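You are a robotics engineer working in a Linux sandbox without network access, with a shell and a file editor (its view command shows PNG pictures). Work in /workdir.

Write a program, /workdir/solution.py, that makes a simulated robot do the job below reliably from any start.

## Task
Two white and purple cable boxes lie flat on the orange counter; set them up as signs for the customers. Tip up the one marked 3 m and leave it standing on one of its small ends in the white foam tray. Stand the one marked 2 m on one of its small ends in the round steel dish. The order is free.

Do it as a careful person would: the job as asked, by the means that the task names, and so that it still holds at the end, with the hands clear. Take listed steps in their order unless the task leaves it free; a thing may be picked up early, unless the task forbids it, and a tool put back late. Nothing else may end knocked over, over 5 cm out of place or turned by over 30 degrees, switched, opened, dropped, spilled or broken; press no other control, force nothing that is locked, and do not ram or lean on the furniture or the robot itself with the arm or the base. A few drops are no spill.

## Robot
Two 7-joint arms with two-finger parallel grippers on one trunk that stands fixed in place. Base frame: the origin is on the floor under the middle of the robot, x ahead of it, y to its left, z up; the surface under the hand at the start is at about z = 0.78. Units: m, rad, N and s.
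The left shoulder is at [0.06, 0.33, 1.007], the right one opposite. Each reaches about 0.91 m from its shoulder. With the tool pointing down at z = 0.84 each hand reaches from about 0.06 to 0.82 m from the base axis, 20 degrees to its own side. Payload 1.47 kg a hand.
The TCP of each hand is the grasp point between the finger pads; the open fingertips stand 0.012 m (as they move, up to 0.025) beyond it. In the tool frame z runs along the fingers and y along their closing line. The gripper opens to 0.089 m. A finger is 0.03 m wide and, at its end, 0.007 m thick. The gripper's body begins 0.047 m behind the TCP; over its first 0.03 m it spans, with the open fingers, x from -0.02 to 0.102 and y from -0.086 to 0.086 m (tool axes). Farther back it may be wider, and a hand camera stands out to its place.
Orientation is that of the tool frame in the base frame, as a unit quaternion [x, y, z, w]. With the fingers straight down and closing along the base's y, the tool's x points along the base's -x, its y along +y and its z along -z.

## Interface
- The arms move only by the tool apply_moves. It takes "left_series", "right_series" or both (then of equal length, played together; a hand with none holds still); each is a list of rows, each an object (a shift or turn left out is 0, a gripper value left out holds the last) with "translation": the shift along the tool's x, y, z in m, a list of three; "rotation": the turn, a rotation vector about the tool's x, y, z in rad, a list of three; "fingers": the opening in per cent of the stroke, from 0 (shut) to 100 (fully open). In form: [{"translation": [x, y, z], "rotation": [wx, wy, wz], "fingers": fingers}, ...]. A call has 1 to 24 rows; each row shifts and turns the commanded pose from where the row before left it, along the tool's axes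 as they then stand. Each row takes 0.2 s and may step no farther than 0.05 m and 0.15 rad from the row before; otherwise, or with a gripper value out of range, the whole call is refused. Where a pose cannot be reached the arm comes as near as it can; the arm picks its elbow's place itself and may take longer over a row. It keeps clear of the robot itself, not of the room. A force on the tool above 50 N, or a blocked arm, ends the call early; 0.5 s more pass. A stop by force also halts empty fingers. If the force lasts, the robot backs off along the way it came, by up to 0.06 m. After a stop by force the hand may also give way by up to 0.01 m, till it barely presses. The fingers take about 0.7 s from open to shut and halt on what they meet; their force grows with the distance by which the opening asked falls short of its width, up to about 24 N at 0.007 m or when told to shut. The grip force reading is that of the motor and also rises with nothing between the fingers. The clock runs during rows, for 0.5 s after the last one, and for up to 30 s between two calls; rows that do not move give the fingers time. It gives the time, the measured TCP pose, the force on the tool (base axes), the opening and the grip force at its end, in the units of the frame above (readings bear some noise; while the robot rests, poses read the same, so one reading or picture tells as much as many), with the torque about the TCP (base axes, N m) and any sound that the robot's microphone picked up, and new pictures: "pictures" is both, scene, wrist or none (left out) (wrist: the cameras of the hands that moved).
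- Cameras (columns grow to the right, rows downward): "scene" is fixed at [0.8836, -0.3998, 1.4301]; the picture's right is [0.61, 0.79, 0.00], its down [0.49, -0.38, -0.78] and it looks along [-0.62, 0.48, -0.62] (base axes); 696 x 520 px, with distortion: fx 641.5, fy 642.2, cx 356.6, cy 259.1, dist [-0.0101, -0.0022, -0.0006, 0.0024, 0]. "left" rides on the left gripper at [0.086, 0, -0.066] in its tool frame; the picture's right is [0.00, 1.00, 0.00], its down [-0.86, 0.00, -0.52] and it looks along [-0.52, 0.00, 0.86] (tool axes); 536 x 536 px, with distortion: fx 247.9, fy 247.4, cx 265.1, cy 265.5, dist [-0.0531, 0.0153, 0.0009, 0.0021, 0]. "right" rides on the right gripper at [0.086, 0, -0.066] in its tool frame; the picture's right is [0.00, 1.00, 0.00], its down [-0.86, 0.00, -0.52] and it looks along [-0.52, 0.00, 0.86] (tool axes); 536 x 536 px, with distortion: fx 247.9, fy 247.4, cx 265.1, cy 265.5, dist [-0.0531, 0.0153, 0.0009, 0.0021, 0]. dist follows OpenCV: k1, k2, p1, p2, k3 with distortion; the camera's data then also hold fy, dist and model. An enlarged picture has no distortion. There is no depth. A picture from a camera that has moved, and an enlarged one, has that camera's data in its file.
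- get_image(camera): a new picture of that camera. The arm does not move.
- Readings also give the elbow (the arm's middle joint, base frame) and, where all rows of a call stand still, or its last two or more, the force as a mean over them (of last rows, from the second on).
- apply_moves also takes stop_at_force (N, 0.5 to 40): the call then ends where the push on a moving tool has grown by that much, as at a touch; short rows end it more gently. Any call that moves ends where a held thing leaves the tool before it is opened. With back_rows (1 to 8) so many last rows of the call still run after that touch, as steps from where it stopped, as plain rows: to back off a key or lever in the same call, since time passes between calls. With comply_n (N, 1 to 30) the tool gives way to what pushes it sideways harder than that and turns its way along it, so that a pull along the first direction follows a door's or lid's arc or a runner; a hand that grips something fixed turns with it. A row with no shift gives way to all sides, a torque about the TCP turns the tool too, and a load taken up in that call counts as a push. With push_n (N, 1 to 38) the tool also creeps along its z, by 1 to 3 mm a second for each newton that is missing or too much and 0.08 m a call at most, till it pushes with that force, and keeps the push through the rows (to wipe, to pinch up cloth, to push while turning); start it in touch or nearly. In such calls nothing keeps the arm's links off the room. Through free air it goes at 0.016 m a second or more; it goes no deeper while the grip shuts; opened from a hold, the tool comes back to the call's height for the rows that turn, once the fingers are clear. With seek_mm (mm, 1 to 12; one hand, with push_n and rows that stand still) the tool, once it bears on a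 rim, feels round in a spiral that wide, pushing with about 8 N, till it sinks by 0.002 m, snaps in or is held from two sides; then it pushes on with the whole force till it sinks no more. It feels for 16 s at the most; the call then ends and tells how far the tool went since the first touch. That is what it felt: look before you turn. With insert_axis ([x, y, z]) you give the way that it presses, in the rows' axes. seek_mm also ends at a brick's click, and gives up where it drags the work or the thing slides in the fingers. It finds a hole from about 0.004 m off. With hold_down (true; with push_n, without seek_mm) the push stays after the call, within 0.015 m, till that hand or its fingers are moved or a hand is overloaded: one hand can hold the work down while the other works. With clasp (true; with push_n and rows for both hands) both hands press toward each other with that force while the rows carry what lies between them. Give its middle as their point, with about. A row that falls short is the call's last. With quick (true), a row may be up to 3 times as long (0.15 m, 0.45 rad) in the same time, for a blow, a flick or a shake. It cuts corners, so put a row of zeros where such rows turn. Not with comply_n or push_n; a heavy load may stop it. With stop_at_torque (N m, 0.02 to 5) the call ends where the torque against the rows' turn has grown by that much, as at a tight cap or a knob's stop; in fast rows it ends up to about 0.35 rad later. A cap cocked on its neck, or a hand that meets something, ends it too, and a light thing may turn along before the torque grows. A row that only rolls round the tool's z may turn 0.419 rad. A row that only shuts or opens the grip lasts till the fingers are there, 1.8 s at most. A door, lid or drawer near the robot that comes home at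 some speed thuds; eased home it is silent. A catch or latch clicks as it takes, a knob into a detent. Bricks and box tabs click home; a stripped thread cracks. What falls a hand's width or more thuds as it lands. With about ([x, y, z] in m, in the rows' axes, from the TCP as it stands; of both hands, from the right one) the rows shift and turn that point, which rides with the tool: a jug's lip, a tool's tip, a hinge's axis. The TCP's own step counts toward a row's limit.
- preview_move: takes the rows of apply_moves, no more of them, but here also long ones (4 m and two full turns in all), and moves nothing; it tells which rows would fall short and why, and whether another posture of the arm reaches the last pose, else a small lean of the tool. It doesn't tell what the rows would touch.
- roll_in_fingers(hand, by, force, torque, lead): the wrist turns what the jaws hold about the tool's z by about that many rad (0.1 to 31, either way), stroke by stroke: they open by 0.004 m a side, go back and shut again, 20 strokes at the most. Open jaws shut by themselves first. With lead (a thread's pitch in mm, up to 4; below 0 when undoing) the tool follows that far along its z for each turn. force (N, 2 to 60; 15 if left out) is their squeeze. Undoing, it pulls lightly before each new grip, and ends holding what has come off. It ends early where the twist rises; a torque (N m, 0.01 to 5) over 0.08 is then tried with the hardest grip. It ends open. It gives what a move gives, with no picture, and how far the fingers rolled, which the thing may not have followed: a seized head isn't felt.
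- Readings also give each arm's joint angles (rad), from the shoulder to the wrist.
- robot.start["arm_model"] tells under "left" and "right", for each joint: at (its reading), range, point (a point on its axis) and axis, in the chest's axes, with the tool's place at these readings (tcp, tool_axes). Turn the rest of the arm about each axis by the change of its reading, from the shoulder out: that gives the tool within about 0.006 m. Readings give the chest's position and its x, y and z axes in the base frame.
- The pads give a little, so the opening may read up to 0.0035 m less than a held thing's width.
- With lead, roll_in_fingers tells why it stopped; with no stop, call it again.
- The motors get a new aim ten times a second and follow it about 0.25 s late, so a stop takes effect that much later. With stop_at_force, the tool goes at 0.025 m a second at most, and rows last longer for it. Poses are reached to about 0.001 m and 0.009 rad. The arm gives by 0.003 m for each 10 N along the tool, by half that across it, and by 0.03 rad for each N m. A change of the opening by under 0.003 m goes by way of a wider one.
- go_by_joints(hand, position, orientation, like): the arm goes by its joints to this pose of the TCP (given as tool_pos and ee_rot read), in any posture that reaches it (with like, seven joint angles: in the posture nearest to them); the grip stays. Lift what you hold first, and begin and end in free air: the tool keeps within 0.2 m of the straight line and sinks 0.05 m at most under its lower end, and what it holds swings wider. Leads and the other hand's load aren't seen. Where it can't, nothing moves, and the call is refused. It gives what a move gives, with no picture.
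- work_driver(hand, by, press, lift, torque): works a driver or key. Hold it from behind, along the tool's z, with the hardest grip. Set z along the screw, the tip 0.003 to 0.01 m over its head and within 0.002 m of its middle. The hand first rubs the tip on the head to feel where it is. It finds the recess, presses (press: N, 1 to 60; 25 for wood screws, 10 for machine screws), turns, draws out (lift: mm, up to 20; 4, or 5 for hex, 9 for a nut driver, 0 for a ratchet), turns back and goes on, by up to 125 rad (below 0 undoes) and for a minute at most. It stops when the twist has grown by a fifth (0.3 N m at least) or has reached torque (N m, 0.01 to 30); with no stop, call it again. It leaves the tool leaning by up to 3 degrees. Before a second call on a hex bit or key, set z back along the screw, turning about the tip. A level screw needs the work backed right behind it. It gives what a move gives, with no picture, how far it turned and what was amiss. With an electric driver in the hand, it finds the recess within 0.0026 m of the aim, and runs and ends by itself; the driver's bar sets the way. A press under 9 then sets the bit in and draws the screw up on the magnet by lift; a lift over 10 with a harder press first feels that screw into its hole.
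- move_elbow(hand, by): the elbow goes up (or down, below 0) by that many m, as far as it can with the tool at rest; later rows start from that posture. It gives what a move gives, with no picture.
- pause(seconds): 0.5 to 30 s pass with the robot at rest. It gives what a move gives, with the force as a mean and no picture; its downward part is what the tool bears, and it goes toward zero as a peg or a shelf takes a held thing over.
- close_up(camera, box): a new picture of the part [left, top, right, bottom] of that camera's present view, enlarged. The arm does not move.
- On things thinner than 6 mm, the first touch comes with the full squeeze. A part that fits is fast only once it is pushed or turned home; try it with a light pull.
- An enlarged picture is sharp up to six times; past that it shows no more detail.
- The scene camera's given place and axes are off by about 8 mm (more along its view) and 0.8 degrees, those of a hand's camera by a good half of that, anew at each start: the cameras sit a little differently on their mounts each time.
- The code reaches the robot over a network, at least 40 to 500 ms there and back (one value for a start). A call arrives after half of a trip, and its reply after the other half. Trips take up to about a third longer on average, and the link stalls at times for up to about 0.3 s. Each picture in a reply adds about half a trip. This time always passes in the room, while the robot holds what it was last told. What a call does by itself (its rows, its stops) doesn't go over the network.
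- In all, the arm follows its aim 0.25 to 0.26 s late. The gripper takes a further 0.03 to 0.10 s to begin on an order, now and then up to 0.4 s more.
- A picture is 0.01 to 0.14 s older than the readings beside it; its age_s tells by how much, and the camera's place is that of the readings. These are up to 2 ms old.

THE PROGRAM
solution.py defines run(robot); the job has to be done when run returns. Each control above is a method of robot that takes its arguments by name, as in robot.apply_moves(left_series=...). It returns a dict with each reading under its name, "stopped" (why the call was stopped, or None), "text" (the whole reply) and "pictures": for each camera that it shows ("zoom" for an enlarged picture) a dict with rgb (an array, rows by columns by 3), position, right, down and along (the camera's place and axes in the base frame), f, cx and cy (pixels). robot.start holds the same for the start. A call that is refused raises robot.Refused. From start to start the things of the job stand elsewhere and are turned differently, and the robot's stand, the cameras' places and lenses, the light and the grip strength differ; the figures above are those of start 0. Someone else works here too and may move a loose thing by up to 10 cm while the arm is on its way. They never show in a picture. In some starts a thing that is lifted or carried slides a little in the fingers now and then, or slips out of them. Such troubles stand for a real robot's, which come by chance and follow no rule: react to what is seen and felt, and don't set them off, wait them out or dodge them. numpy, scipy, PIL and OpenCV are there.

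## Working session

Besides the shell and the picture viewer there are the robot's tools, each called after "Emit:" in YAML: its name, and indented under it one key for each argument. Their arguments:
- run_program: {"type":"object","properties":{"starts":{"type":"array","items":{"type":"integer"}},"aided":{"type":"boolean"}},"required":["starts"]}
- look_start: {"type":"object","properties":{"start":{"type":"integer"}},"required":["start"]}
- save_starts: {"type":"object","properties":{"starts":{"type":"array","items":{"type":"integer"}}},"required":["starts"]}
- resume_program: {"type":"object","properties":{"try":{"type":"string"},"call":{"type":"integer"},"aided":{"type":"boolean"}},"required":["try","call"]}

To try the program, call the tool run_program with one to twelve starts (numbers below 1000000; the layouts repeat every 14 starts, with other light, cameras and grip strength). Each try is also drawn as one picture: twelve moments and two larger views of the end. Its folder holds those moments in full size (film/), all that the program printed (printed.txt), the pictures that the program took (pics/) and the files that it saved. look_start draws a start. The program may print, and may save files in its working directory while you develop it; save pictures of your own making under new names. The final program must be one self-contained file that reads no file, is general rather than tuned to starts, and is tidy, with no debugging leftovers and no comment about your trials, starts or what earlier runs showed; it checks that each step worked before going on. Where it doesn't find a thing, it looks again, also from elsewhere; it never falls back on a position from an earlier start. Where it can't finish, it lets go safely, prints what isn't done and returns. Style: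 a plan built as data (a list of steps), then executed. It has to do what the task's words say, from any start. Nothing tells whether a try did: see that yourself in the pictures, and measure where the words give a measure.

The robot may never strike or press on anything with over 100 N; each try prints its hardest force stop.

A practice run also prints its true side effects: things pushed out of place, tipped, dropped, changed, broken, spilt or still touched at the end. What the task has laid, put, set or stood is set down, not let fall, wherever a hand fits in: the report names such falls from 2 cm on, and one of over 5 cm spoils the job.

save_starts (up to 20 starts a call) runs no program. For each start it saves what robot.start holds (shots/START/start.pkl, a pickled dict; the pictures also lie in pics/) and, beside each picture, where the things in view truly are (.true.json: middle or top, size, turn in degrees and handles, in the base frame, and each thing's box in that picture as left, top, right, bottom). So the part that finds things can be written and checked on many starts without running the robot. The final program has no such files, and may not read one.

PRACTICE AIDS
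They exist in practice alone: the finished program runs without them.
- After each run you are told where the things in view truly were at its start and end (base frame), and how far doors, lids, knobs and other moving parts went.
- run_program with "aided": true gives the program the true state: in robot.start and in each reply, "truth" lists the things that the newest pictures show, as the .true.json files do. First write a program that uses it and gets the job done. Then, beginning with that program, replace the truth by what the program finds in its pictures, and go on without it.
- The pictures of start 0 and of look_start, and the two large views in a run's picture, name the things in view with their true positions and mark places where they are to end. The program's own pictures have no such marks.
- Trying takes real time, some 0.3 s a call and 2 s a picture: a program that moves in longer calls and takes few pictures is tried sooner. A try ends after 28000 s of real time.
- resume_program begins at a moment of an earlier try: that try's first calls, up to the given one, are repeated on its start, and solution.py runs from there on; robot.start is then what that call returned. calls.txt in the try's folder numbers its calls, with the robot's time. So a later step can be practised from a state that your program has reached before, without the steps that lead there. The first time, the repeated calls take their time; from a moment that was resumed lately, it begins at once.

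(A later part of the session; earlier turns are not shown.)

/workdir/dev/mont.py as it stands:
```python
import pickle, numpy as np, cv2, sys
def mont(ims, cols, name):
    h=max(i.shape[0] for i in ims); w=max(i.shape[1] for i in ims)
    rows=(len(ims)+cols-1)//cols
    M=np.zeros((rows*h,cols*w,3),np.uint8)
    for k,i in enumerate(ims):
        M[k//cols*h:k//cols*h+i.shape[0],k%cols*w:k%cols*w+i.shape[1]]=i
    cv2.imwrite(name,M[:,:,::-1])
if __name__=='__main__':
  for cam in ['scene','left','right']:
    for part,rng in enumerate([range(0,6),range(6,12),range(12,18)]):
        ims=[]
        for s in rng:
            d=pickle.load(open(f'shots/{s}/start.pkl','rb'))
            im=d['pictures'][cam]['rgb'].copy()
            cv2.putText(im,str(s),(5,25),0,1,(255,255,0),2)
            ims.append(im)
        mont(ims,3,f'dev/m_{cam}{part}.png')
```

Emit:
run_program:
  starts: [0]
  aided: true

```text
start 0: the program ran to its end; ended at 98 s after 57 calls; force stops 0; side effects: none; picture: runs/003_start0/film.png
truly, at the start (base frame, m): boxed cable middle [0.392, -0.186, 0.795], turned 55.0 degrees; foam screen tray middle [0.61, 0.1, 0.787], turned 84.0 degrees; boxed cable middle [0.408, -0.003, 0.795], turned 82.0 degrees; steel screw dish middle [0.436, 0.185, 0.792], turned 76.0 degrees; pen pot middle [0.6, 0.28, 0.829], turned 90.0 degrees; phone middle [0.615, -0.115, 0.784], turned 162.0 degrees; opening pick middle [0.698, 0.21, 0.78], turned 110.0 degrees; alcohol bottle cap middle [0.79, 0.214, 0.898], turned -110.0 degrees; opening pick middle [0.707, 0.169, 0.78], turned -120.0 degrees; boxed screen guard middle [0.582, -0.395, 0.795], turned -173.0 degrees; phone middle [0.575, -0.4, 0.784], turned 176.0 degrees
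truly, at the end (base frame, m): boxed cable middle [0.61, 0.1, 0.854], turned -78.0 degrees; foam screen tray middle [0.61, 0.1, 0.787], turned 84.0 degrees; boxed cable middle [0.408, -0.003, 0.795], turned 82.0 degrees; steel screw dish middle [0.436, 0.185, 0.792], turned 76.0 degrees; new phone screen middle [0.39, 0.55, 0.781], turned 90.0 degrees; pen pot middle [0.6, 0.28, 0.829], turned 90.0 degrees; phone middle [0.615, -0.115, 0.784], turned 162.0 degrees; opening pick middle [0.707, 0.169, 0.78], turned -120.0 degrees; opening pick middle [0.698, 0.21, 0.78], turned 110.0 degrees
truly, parts that move: tweezers spring leg turns from 0 (shut) to 3 (open) degrees: -0 at the start, -0 to -0 on the way, -0 at the end; glue remover rod turns from 0 (shut) to 360 (open) degrees: 0 at the start, 0 to 0 on the way, 0 at the end
et the robot's body; short by 0.013 m and 0.087 rad)"}
[{'name': 'boxed cable', 'centre': [0.61, 0.1, 0.854], 'size': [0.07, 0.14, 0.03], 'yaw': -78.0, 'tilt': 90, 'foot_top_z': [0.784, 0.924]}, {'name': 'boxed cable', 'centre': [0.408, -0.003, 0.795], 'size': [0.07, 0.14, 0.03], 'yaw': 82.0, 'tilt': 0, 'foot_top_z': [0.78, 0.81]}]
76.3 near err [-69.3 -72.8  44.1] [-0.025  0.656 -0.029] None q [-1.3  -2.02  0.8   2.04  1.98  2.25  2.43] F [-0.9, 0.1, 0.0] gap 0.0 17.3 {'right hand out of reach, approached as far as the arm can': "row 1 (row 1: the arm would meet the robot's body; short by 0.01 m and 0.052 rad)"}
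[{'name': 'boxed cable', 'centre': [0.61, 0.1, 0.854], 'size': [0.07, 0.14, 0.03], 'yaw': -78.0, 'tilt': 90, 'foot_top_z': [0.784, 0.924]}, {'name': 'boxed cable', 'centre': [0.408, -0.003, 0.795], 'size': [0.07, 0.14, 0.03], 'yaw': 82.0, 'tilt': 0, 'foot_top_z': [0.78, 0.81]}]
91.1 touch err [-69.3 -72.8  64.1] [-0.025  0.656 -0.029] None q [-1.3  -2.02  0.8   2.04  1.98  2.25  2.43] F [0.4, 0.3, 0.8] gap 0.0 17.4 
[{'name': 'boxed cable', 'centre': [0.61, 0.1, 0.854], 'size': [0.07, 0.14, 0.03], 'yaw': -78.0, 'tilt': 90, 'foot_top_z': [0.784, 0.924]}, {'name': 'boxed cable', 'centre': [0.408, -0.003, 0.795], 'size': [0.07, 0.14, 0.03], 'yaw': 82.0, 'tilt': 0, 'foot_top_z': [0.78, 0.81]}]
93.5 open None q [-1.3  -2.02  0.8   2.04  1.98  2.25  2.43] F [0.4, 0.1, -0.7] gap 0.0752 0.0 
94.5 open None q [-1.3  -2.02  0.8   2.04  1.98  2.25  2.43] F [0.4, -0.4, 0.0] gap 0.0886 0.0 
[{'name': 'boxed cable', 'centre': [0.61, 0.1, 0.854], 'size': [0.07, 0.14, 0.03], 'yaw': -78.0, 'tilt': 90, 'foot_top_z': [0.784, 0.924]}, {'name': 'boxed cable', 'centre': [0.408, -0.003, 0.795], 'size': [0.07, 0.14, 0.03], 'yaw': 82.0, 'tilt': 0, 'foot_top_z': [0.78, 0.81]}]
96.2 back err [-25.8 -17.9 -13.9] [-0.025  0.656 -0.029] None q [-1.3  -2.02  0.8   2.04  1.98  2.25  2.43] F [-0.3, 0.2, -0.4] gap 0.0886 0.0 {'right hand out of reach, approached as far as the arm can': "row 1 (row 1: the arm would meet the robot's body; short by 0.006 m and 0.105 rad)"}
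[{'name': 'boxed cable', 'centre': [0.61, 0.1, 0.854], 'size': [0.07, 0.14, 0.03], 'yaw': -78.0, 'tilt': 90, 'foot_top_z': [0.784, 0.924]}, {'name': 'boxed cable', 'centre': [0.408, -0.003, 0.795], 'size': [0.07, 0.14, 0.03], 'yaw': 82.0, 'tilt': 0, 'foot_top_z': [0.78, 0.81]}]
98.4 up err [-0.5 -0.4 -0.2] [-0.002 -0.001  0.002] None q [-1.44 -1.62  0.75  1.61  1.6   2.39  2.37] F [-0.1, 0.7, -0.6] gap 0.0886 0.0
```

```bash
cd /workdir; grep -v '^\[' runs/003_start0/printed.txt | cut -c1-260; python3 - <<'E'
import pickle,sys,cv2
sys.path.insert(0,'/workdir/dev')
from mont import mont
L=pickle.load(open('runs/003_start0/log.pkl','rb'))
ims=[]
for tag,r in L[2:12]:
    for c,p in r['pictures'].items():
        if c=='scene' and tag!='touch': continue
        im=p['rgb'].copy(); cv2.putText(im,tag+' '+c,(5,20),0,0.6,(255,255,0),2); ims.append(im[:540,-540:])
mont(ims,4,'dev/log.png')
E
```

```text
1.2 side err [-1.  -0.1  0. ] [-0.002  0.    -0.002] None q [ 0.7  -0.31 -0.18  2.26 -0.06  1.19 -2.6 ] F [-0.4, 0.4, 1.3] gap 0.0888 0.1 
4.5 x err [-4.2 12.8 -1.9] [-0.134 -0.1    0.143] None q [ 2.65 -1.17 -1.01  1.66 -1.    2.74 -3.06] F [-0.5, -0.2, 0.0] gap 0.0888 0.0 {'right hand out of reach, approached as far as the arm can': "row 13 (row 13: the arm would meet the robot's body; short by
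6.1 x err [-4.5 62.5 -1.5] [ 2.007 -0.017 -2.153] None q [ 2.64 -1.17 -1.01  1.66 -1.    2.74 -3.06] F [-0.4, 0.0, 0.6] gap 0.0888 0.1 {'right hand out of reach, approached as far as the arm can': "row 1 (row 1: the arm would meet the robot's body; short by 0.
11.6 look err [-0.6 -0.8 -0.1] [ 0.001  0.002 -0.001] None q [ 0.86 -0.64 -0.99  2.47  1.06  1.34 -2.01] F [-1.2, 0.6, 0.6] gap 0.0888 0.0 
15.8 side err [ 1.3 -0.4  0. ] [ 0.  0. -0.] None q [ 0.48 -0.3   0.    2.25  0.    1.19 -1.09] F [0.7, -0.8, 0.6] gap 0.0888 0.1 
19.2 park err [-0.8  0.3 -0.7] [ 0.006 -0.004  0.002] None q [ 0.71 -1.02 -0.61  2.22 -0.52  1.81 -2.92] F [0.1, -0.5, 0.1] gap 0.0888 0.0 
23.2 x err [ 0.3 -0.1 -0.6] [-0.    -0.001  0.002] None q [-0.43 -0.79  0.47  2.33  0.35  1.25 -0.09] F [1.1, 0.0, 0.7] gap 0.0888 0.0 
25.0 above err [ 0.4 -0.3 -0.2] [-0.001  0.004 -0.001] None q [-0.47 -1.28  1.04  2.58  0.55  1.06  0.74] F [-0.5, 0.1, -0.3] gap 0.0888 0.0 
26.4 pre err [-1.   0.9  0.8] [-0.002 -0.    -0.002] None q [-0.48 -1.18  1.53  2.75  0.86  0.71  0.85] F [-0.5, 1.0, -1.7] gap 0.0888 0.2 
30.0 down err [-0.1  0.2 -0.4] [-0.001 -0.    -0.003] None q [-0.6  -1.07  1.75  2.75  0.93  0.51  0.9 ] F [0.0, -0.9, 0.0] gap 0.0888 0.1 
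31.7 shut None q [-0.6  -1.07  1.75  2.75  0.94  0.51  0.9 ] F [-0.3, 0.2, 0.7] gap 0.0703 23.6 
34.1 lift err [-0.3 -0.5  0.3] [-0.    -0.004  0.003] None q [-0.46 -1.13  1.48  2.76  0.78  0.69  0.89] F [0.0, -0.3, -1.0] gap 0.0703 23.7 
36.2 lift2 err [-0.3 -1.2 -0.3] [-0.002  0.002  0.001] None q [-0.42 -1.22  1.2   2.69  0.61  0.9   0.82] F [-0.4, -0.2, -1.6] gap 0.0703 23.9 
40.6 carry err [-0.1  1.6  0.4] [ 0.002 -0.004 -0.004] None q [-1.46 -1.16  1.44  1.66  1.14  1.65  2.91] F [0.6, 0.2, -0.8] gap 0.0703 23.6 
42.7 tip err [-0.2 -0.5 -0.1] [0.006 0.001 0.001] None q [-1.28 -1.6   1.52  1.8   1.74  0.73  2.95] F [0.5, -0.6, 0.0] gap 0.0703 23.5 
44.8 near err [ 0.5  0.6 -0.6] [-0.003 -0.    -0.001] None q [-1.28 -1.64  1.56  1.8   1.81  0.7   2.93] F [-0.4, -0.5, -0.6] gap 0.0703 23.5 
48.3 touch err [ 0.1 -0.6  7.3] [-0.005 -0.002 -0.   ] stopped in row 10 (right hand): the force on the tool changed by as much as was asked; the commanded pose now lies on the row's line, as far along as the tool got q [-1.28 -1.65  1.59  1.8   1.83  0.68  2.
50.3 open None q [-1.28 -1.65  1.59  1.8   1.82  0.68  2.92] F [-0.1, 0.1, 0.2] gap 0.076 0.1 
51.5 open None q [-1.28 -1.65  1.59  1.8   1.82  0.68  2.92] F [0.3, 0.3, -0.1] gap 0.0886 0.1 
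54.2 back err [ 1.  -1.  -0.7] [ 0.001 -0.002  0.003] None q [-1.05 -1.57  1.47  2.02  1.68  0.76  2.95] F [0.4, -0.3, -0.9] gap 0.0886 0.0 
57.2 up err [ 4.8  0.7 -6.1] [ 0.003 -0.088  0.001] None q [-1.64 -1.45  0.97  1.36  1.58  2.1   3.06] F [1.2, -0.5, -0.5] gap 0.0886 0.1 {'right hand out of reach, approached as far as the arm can': 'row 7 (row 7: joint 7 at its end (1 is at the shoulder); sh
62.3 above err [16.7 13.3  4.2] [-0.255 -0.13   0.373] None q [-1.35 -1.99  0.66  1.88  1.4   2.1   0.54] F [0.4, -0.2, 0.3] gap 0.0886 0.2 {'right hand out of reach, approached as far as the arm can': "row 21 (row 21: the arm would meet the robot's body; shor
63.2 pre err [ 16.8  13.3 154.2] [-0.258 -0.132  0.374] None q [-1.35 -1.99  0.66  1.88  1.4   2.1   0.54] F [0.2, -0.4, 0.1] gap 0.0886 0.1 {'right hand out of reach, approached as far as the arm can': "row 1 (row 1: the arm would meet the robot's body; short
64.9 down err [ 16.8  13.3 204.2] [-0.258 -0.132  0.374] None q [-1.35 -1.99  0.66  1.88  1.4   2.1   0.54] F [0.0, -0.3, -0.5] gap 0.0886 0.1 {'right hand out of reach, approached as far as the arm can': "row 1 (row 1: the arm would meet the robot's body; sho
66.3 shut None q [-1.35 -1.99  0.66  1.88  1.4   2.1   0.54] F [0.0, 0.1, -0.5] gap 0.0 17.6 
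68.1 lift err [ 16.8  13.3 144.2] [-0.258 -0.132  0.374] None q [-1.35 -1.99  0.66  1.88  1.4   2.1   0.54] F [-0.6, 0.5, 0.1] gap 0.0 17.8 {'right hand out of reach, approached as far as the arm can': "row 1 (row 1: the arm would meet the robot's body; short 
69.8 lift2 err [16.8 13.3 64.2] [-0.258 -0.132  0.374] None q [-1.35 -1.99  0.66  1.88  1.4   2.1   0.54] F [0.3, -0.3, -0.5] gap 0.0 17.7 {'right hand out of reach, approached as far as the arm can': "row 1 (row 1: the arm would meet the robot's body; short b
73.3 carry err [ 2.9 -3.1  1.9] [ 0.006  0.014 -0.056] None q [-1.3  -1.86  0.83  1.87  1.67  2.36  2.3 ] F [0.0, -0.1, 0.0] gap 0.0 16.5 {'right hand out of reach, approached as far as the arm can': "row 14 (row 14: the arm would meet the robot's body; short 
74.5 tip err [-69.4 -72.6  15.9] [-0.026  0.656 -0.031] None q [-1.3  -2.02  0.8   2.04  1.98  2.25  2.43] F [0.6, 0.0, 0.5] gap 0.0 17.1 {'right hand out of reach, approached as far as the arm can': "row 3 (row 3: the arm would meet the robot's body; short by
76.3 near err [-69.3 -72.8  44.1] [-0.025  0.656 -0.029] None q [-1.3  -2.02  0.8   2.04  1.98  2.25  2.43] F [-0.9, 0.1, 0.0] gap 0.0 17.3 {'right hand out of reach, approached as far as the arm can': "row 1 (row 1: the arm would meet the robot's body; short 
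91.1 touch err [-69.3 -72.8  64.1] [-0.025  0.656 -0.029] None q [-1.3  -2.02  0.8   2.04  1.98  2.25  2.43] F [0.4, 0.3, 0.8] gap 0.0 17.4 
93.5 open None q [-1.3  -2.02  0.8   2.04  1.98  2.25  2.43] F [0.4, 0.1, -0.7] gap 0.0752 0.0 
94.5 open None q [-1.3  -2.02  0.8   2.04  1.98  2.25  2.43] F [0.4, -0.4, 0.0] gap 0.0886 0.0 
96.2 back err [-25.8 -17.9 -13.9] [-0.025  0.656 -0.029] None q [-1.3  -2.02  0.8   2.04  1.98  2.25  2.43] F [-0.3, 0.2, -0.4] gap 0.0886 0.0 {'right hand out of reach, approached as far as the arm can': "row 1 (row 1: the arm would meet the robot's body; sho
98.4 up err [-0.5 -0.4 -0.2] [-0.002 -0.001  0.002] None q [-1.44 -1.62  0.75  1.61  1.6   2.39  2.37] F [-0.1, 0.7, -0.6] gap 0.0886 0.0 
```

View /workdir/dev/log.png

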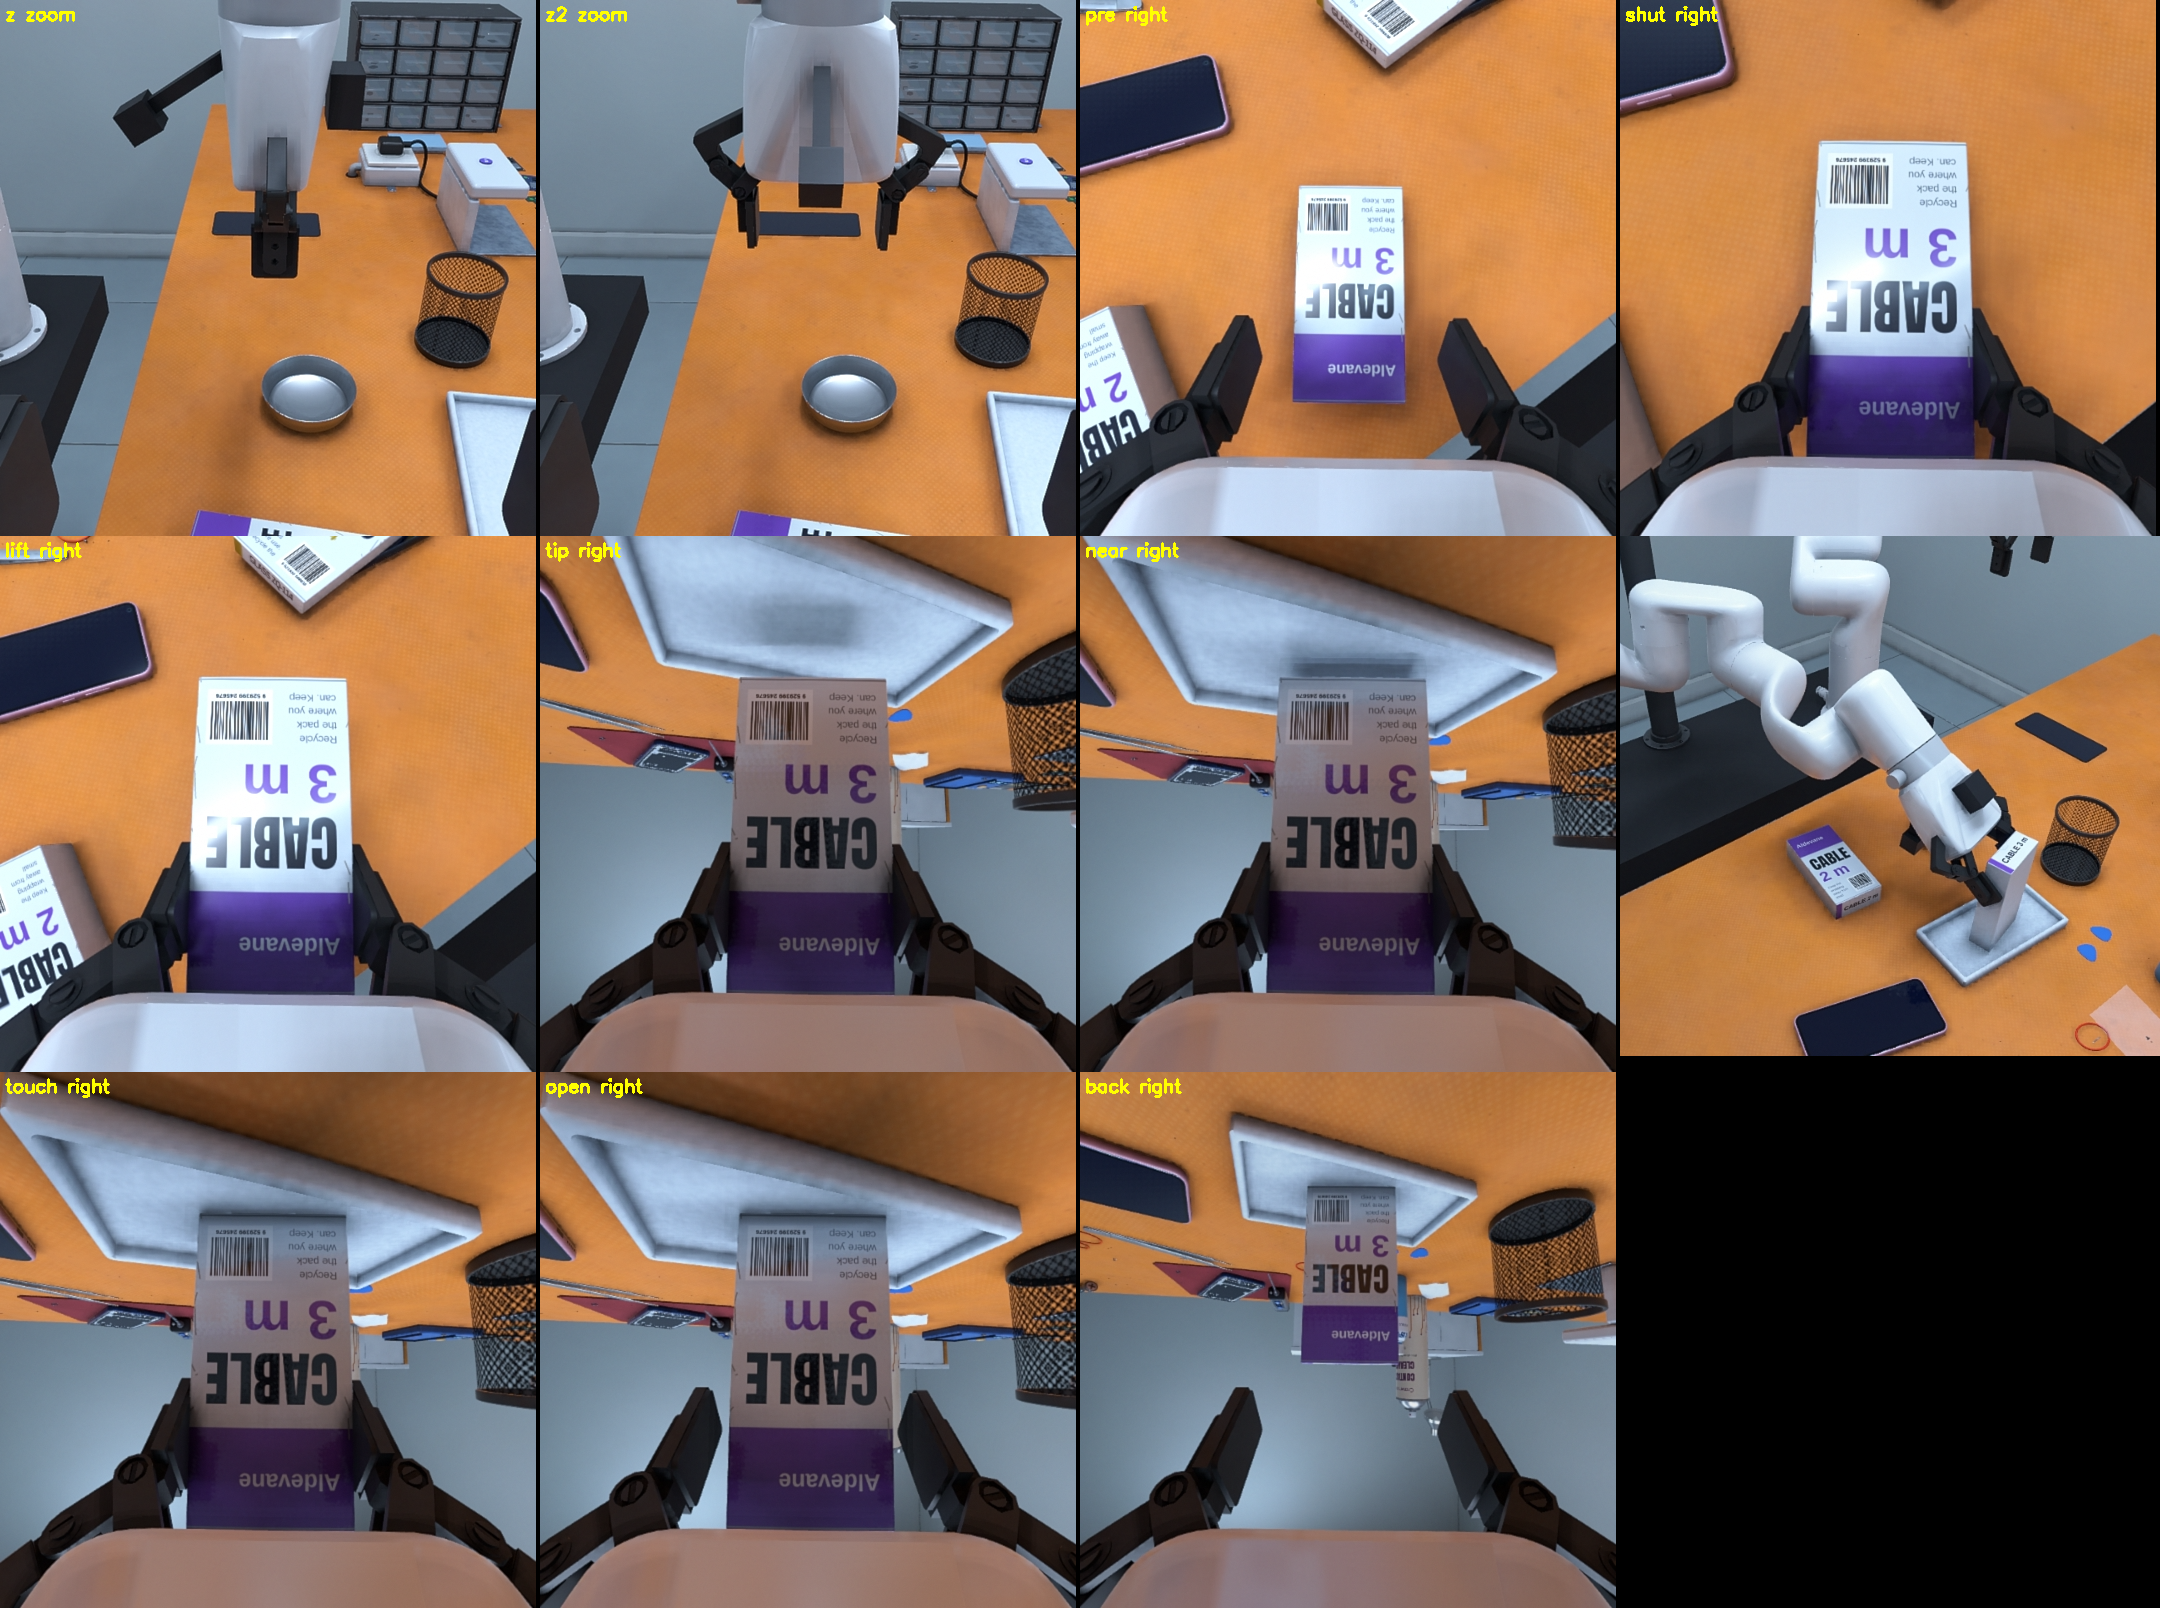

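```bash
cd /workdir; cat > dev/kin.py <<'E'
import numpy as np, pickle
from scipy.spatial.transform import Rotation as Rot
def tool(yaw,tilt):
    return Rot.from_euler('z',yaw).as_matrix()@np.diag([-1.,1,-1])@Rot.from_euler('y',tilt).as_matrix()
class Kin:
    def __init__(s,start,h):
        m=start['arm_model'][h]; C=np.array(start['chest axes']).T; o=np.array(start['chest position'])
        s.at=np.array(m['at']); s.lo,s.hi=np.array(m['range']).T
        s.pt=np.array(m['point'])@C.T+o; s.ax=np.array(m['axis'])@C.T; s.ax/=np.linalg.norm(s.ax,axis=1)[:,None]
        s.tcp=C@m['tcp']+o; s.R=Rot.from_matrix(C@np.array(m['tool_axes']).T).as_matrix()
    def fk(s,q):
        q=np.atleast_2d(q); n=len(q); R=np.tile(np.eye(3),(n,1,1)); t=np.zeros((n,3)); A=[];P=[]
        for i in range(7):
            A.append(R@s.ax[i]); P.append(R@s.pt[i]+t)
            Ri=Rot.from_rotvec((q[:,i]-s.at[i])[:,None]*s.ax[i]).as_matrix()
            R=R@Ri; t=P[-1]-R@s.pt[i]
        p=R@s.tcp+t; A=np.stack(A,1);P=np.stack(P,1)
        J=np.concatenate([np.cross(A,p[:,None]-P),A],2).transpose(0,2,1)
        return p,R@s.R,J,P
    def step(s,q,p1,R1,W=np.ones(7),lam=1e-4,it=3,wr=1.):
        for _ in range(it):
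            p,R,J,_=s.fk(q); e=np.r_[p1-p[0],wr*Rot.from_matrix(R1@R[0].T).as_rotvec()]; J=J[0].copy(); J[3:]*=wr
            q=q+W*(J.T@np.linalg.solve((J*W)@J.T+lam*np.eye(6),e))
        return q
E
cat > dev/t1.py <<'E'
import sys,re; sys.path.insert(0,'/workdir/dev')
from kin import *
np.set_printoptions(precision=2,suppress=True,linewidth=150)
L=pickle.load(open('runs/003_start0/log.pkl','rb')); K=Kin(L[0][1],'right')
qs=[]
for l in open('runs/003_start0/printed.txt'):
    m=re.match(r'(\S+) (\S+) .*q \[(.*?)\]',l)
    if m and m[2] not in('side','park'): qs.append((m[2],np.array(m[3].split(),float)))
def yt(R): return np.arctan2(-R[0,1],R[1,1]),np.arctan2(R[2,0],-R[2,2])
for (a,q0),(b,q1) in zip(qs[2:19],qs[3:19]):
    p0,R0,_,_=K.fk(q0);p1,R1,_,P=K.fk(q1); y0,t0=yt(R0[0]);y1,t1=yt(R1[0]); y1=y0+(y1-y0+np.pi)%(2*np.pi)-np.pi
    q=q0
    for u in np.linspace(0,1,30)[1:]: q=K.step(q,p0[0]+(p1[0]-p0[0])*u,tool(y0+(y1-y0)*u,t0+(t1-t0)*u))
    print(b,q1,q-q1,P[0,3])
for tag,r in L[1:]:
    if 'right_joint angles' in r:
        p,R,_,_=K.fk(r['right_joint angles']); print(tag,(p[0]-r['right_tool_pos'])*1000,end=';')
E
python3 dev/t1.py
```

```text
x [-0.43 -0.79  0.47  2.33  0.35  1.25 -0.09] [-0. -0. -0.  0.  0.  0. -0.] [-0.09 -0.24  1.25]
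above [-0.47 -1.28  1.04  2.58  0.55  1.06  0.74] [-0.    0.    0.   -0.   -0.01  0.    0.  ] [-0.16 -0.17  1.12]
pre [-0.48 -1.18  1.53  2.75  0.86  0.71  0.85] [ 0.   -0.    0.    0.    0.01 -0.   -0.  ] [-0.16 -0.16  1.12]
down [-0.6  -1.07  1.75  2.75  0.93  0.51  0.9 ] [ 0.01 -0.06  0.   -0.01  0.07  0.04 -0.05] [-0.13 -0.14  1.14]
shut [-0.6  -1.07  1.75  2.75  0.94  0.51  0.9 ] [-0.    0.   -0.   -0.   -0.01  0.    0.  ] [-0.13 -0.14  1.14]
lift [-0.46 -1.13  1.48  2.76  0.78  0.69  0.89] [-0.   -0.01  0.   -0.    0.01  0.01 -0.01] [-0.15 -0.17  1.14]
lift2 [-0.42 -1.22  1.2   2.69  0.61  0.9   0.82] [ 0.    0.   -0.    0.    0.   -0.01  0.  ] [-0.17 -0.18  1.13]
carry [-1.46 -1.16  1.44  1.66  1.14  1.65  2.91] [-0.   -0.   -0.    0.    0.01  0.   -0.01] [ 0.08 -0.06  1.13]
tip [-1.28 -1.6   1.52  1.8   1.74  0.73  2.95] [-0. -0. -0. -0. -0.  0.  0.] [ 0.03 -0.03  1.  ]
near [-1.28 -1.64  1.56  1.8   1.81  0.7   2.93] [-0.    0.01  0.   -0.   -0.01 -0.01  0.  ] [ 0.03 -0.03  0.99]
touch [-1.28 -1.65  1.59  1.8   1.83  0.68  2.92] [ 0.   -0.01 -0.01 -0.    0.    0.01  0.  ] [ 0.03 -0.04  0.98]
open [-1.28 -1.65  1.59  1.8   1.82  0.68  2.92] [ 0.   -0.   -0.    0.    0.01  0.   -0.  ] [ 0.03 -0.04  0.98]
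open [-1.28 -1.65  1.59  1.8   1.82  0.68  2.92] [ 0.    0.    0.    0.    0.01 -0.   -0.  ] [ 0.03 -0.04  0.98]
back [-1.05 -1.57  1.47  2.02  1.68  0.76  2.95] [-0. -0. -0. -0. -0.  0.  0.] [-0.04 -0.05  1.01]
up [-1.64 -1.45  0.97  1.36  1.58  2.1   3.06] [ 0.16  0.38  0.44  0.02 -0.49 -0.38  0.08] [ 0.12 -0.05  1.07]
above [-1.35 -1.99  0.66  1.88  1.4   2.1   0.54] [ 0.15  0.13  0.17  0.01 -0.13 -0.17  0.04] [ 0.03 -0.05  0.93]
look [ 0.14 -0.01 -0.2 ];pre [ 0.2   0.38 -0.11];shut [ 0.46  0.71 -0.01];lift [0.25 0.56 0.01];tip [-0.1   1.02  0.07];near [ 0.35  0.22 -0.59];touch [0.37 0.16 0.28];open [0.37 0.16 0.38];back [-0.34  0.34  0.02];pre [-0.09  0.13  0.02];shut [-0.09  0.13  0.02];lift [-0.09  0.13  0.02];tip [-0.22  0.57 -0.17];near [ 0.65 -0.03 -0.27];touch [ 0.65 -0.03 -0.27];open [ 0.77 -0.49 -0.35];back [ 0.65 -0.03 -0.27];
```

```bash
cd /workdir; python3 - <<'E'
import pickle,numpy as np,cv2
L=dict(pickle.load(open('runs/003_start0/log.pkl','rb'))[:5])
out=[]
for tag in ('z','z2'):
    p=L[tag]['pictures']['zoom']
    u,v=np.meshgrid(np.arange(-0.13,0.13,0.0004),np.arange(0.2,-0.03,-0.0004))
    X=np.stack([0.4+u,0.15+0*u,1.0+v],-1)-p['position']
    z=X@p['along']; im=cv2.remap(p['rgb'],(p['f']*(X@p['right'])/z+p['cx']).astype('f4'),(p['f']*(X@p['down'])/z+p['cy']).astype('f4'),1)
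    for k in np.arange(-0.12,0.13,0.02):
        x=int((k+0.13)/0.0004); cv2.line(im,(x,0),(x,600),(0,255,0),1); cv2.putText(im,str(round(k*100)),(x+2,570),0,0.4,(0,0,255))
    for k in np.arange(-0.02,0.2,0.02):
        y=int((0.2-k)/0.0004); cv2.line(im,(0,y),(660,y),(0,255,0),1); cv2.putText(im,str(round(k*100)),(2,y-2),0,0.4,(0,0,255))
    out.append(im)
cv2.imwrite('dev/g.png',np.hstack(out)[:,:,::-1])
E
```

```text
(no output)
```

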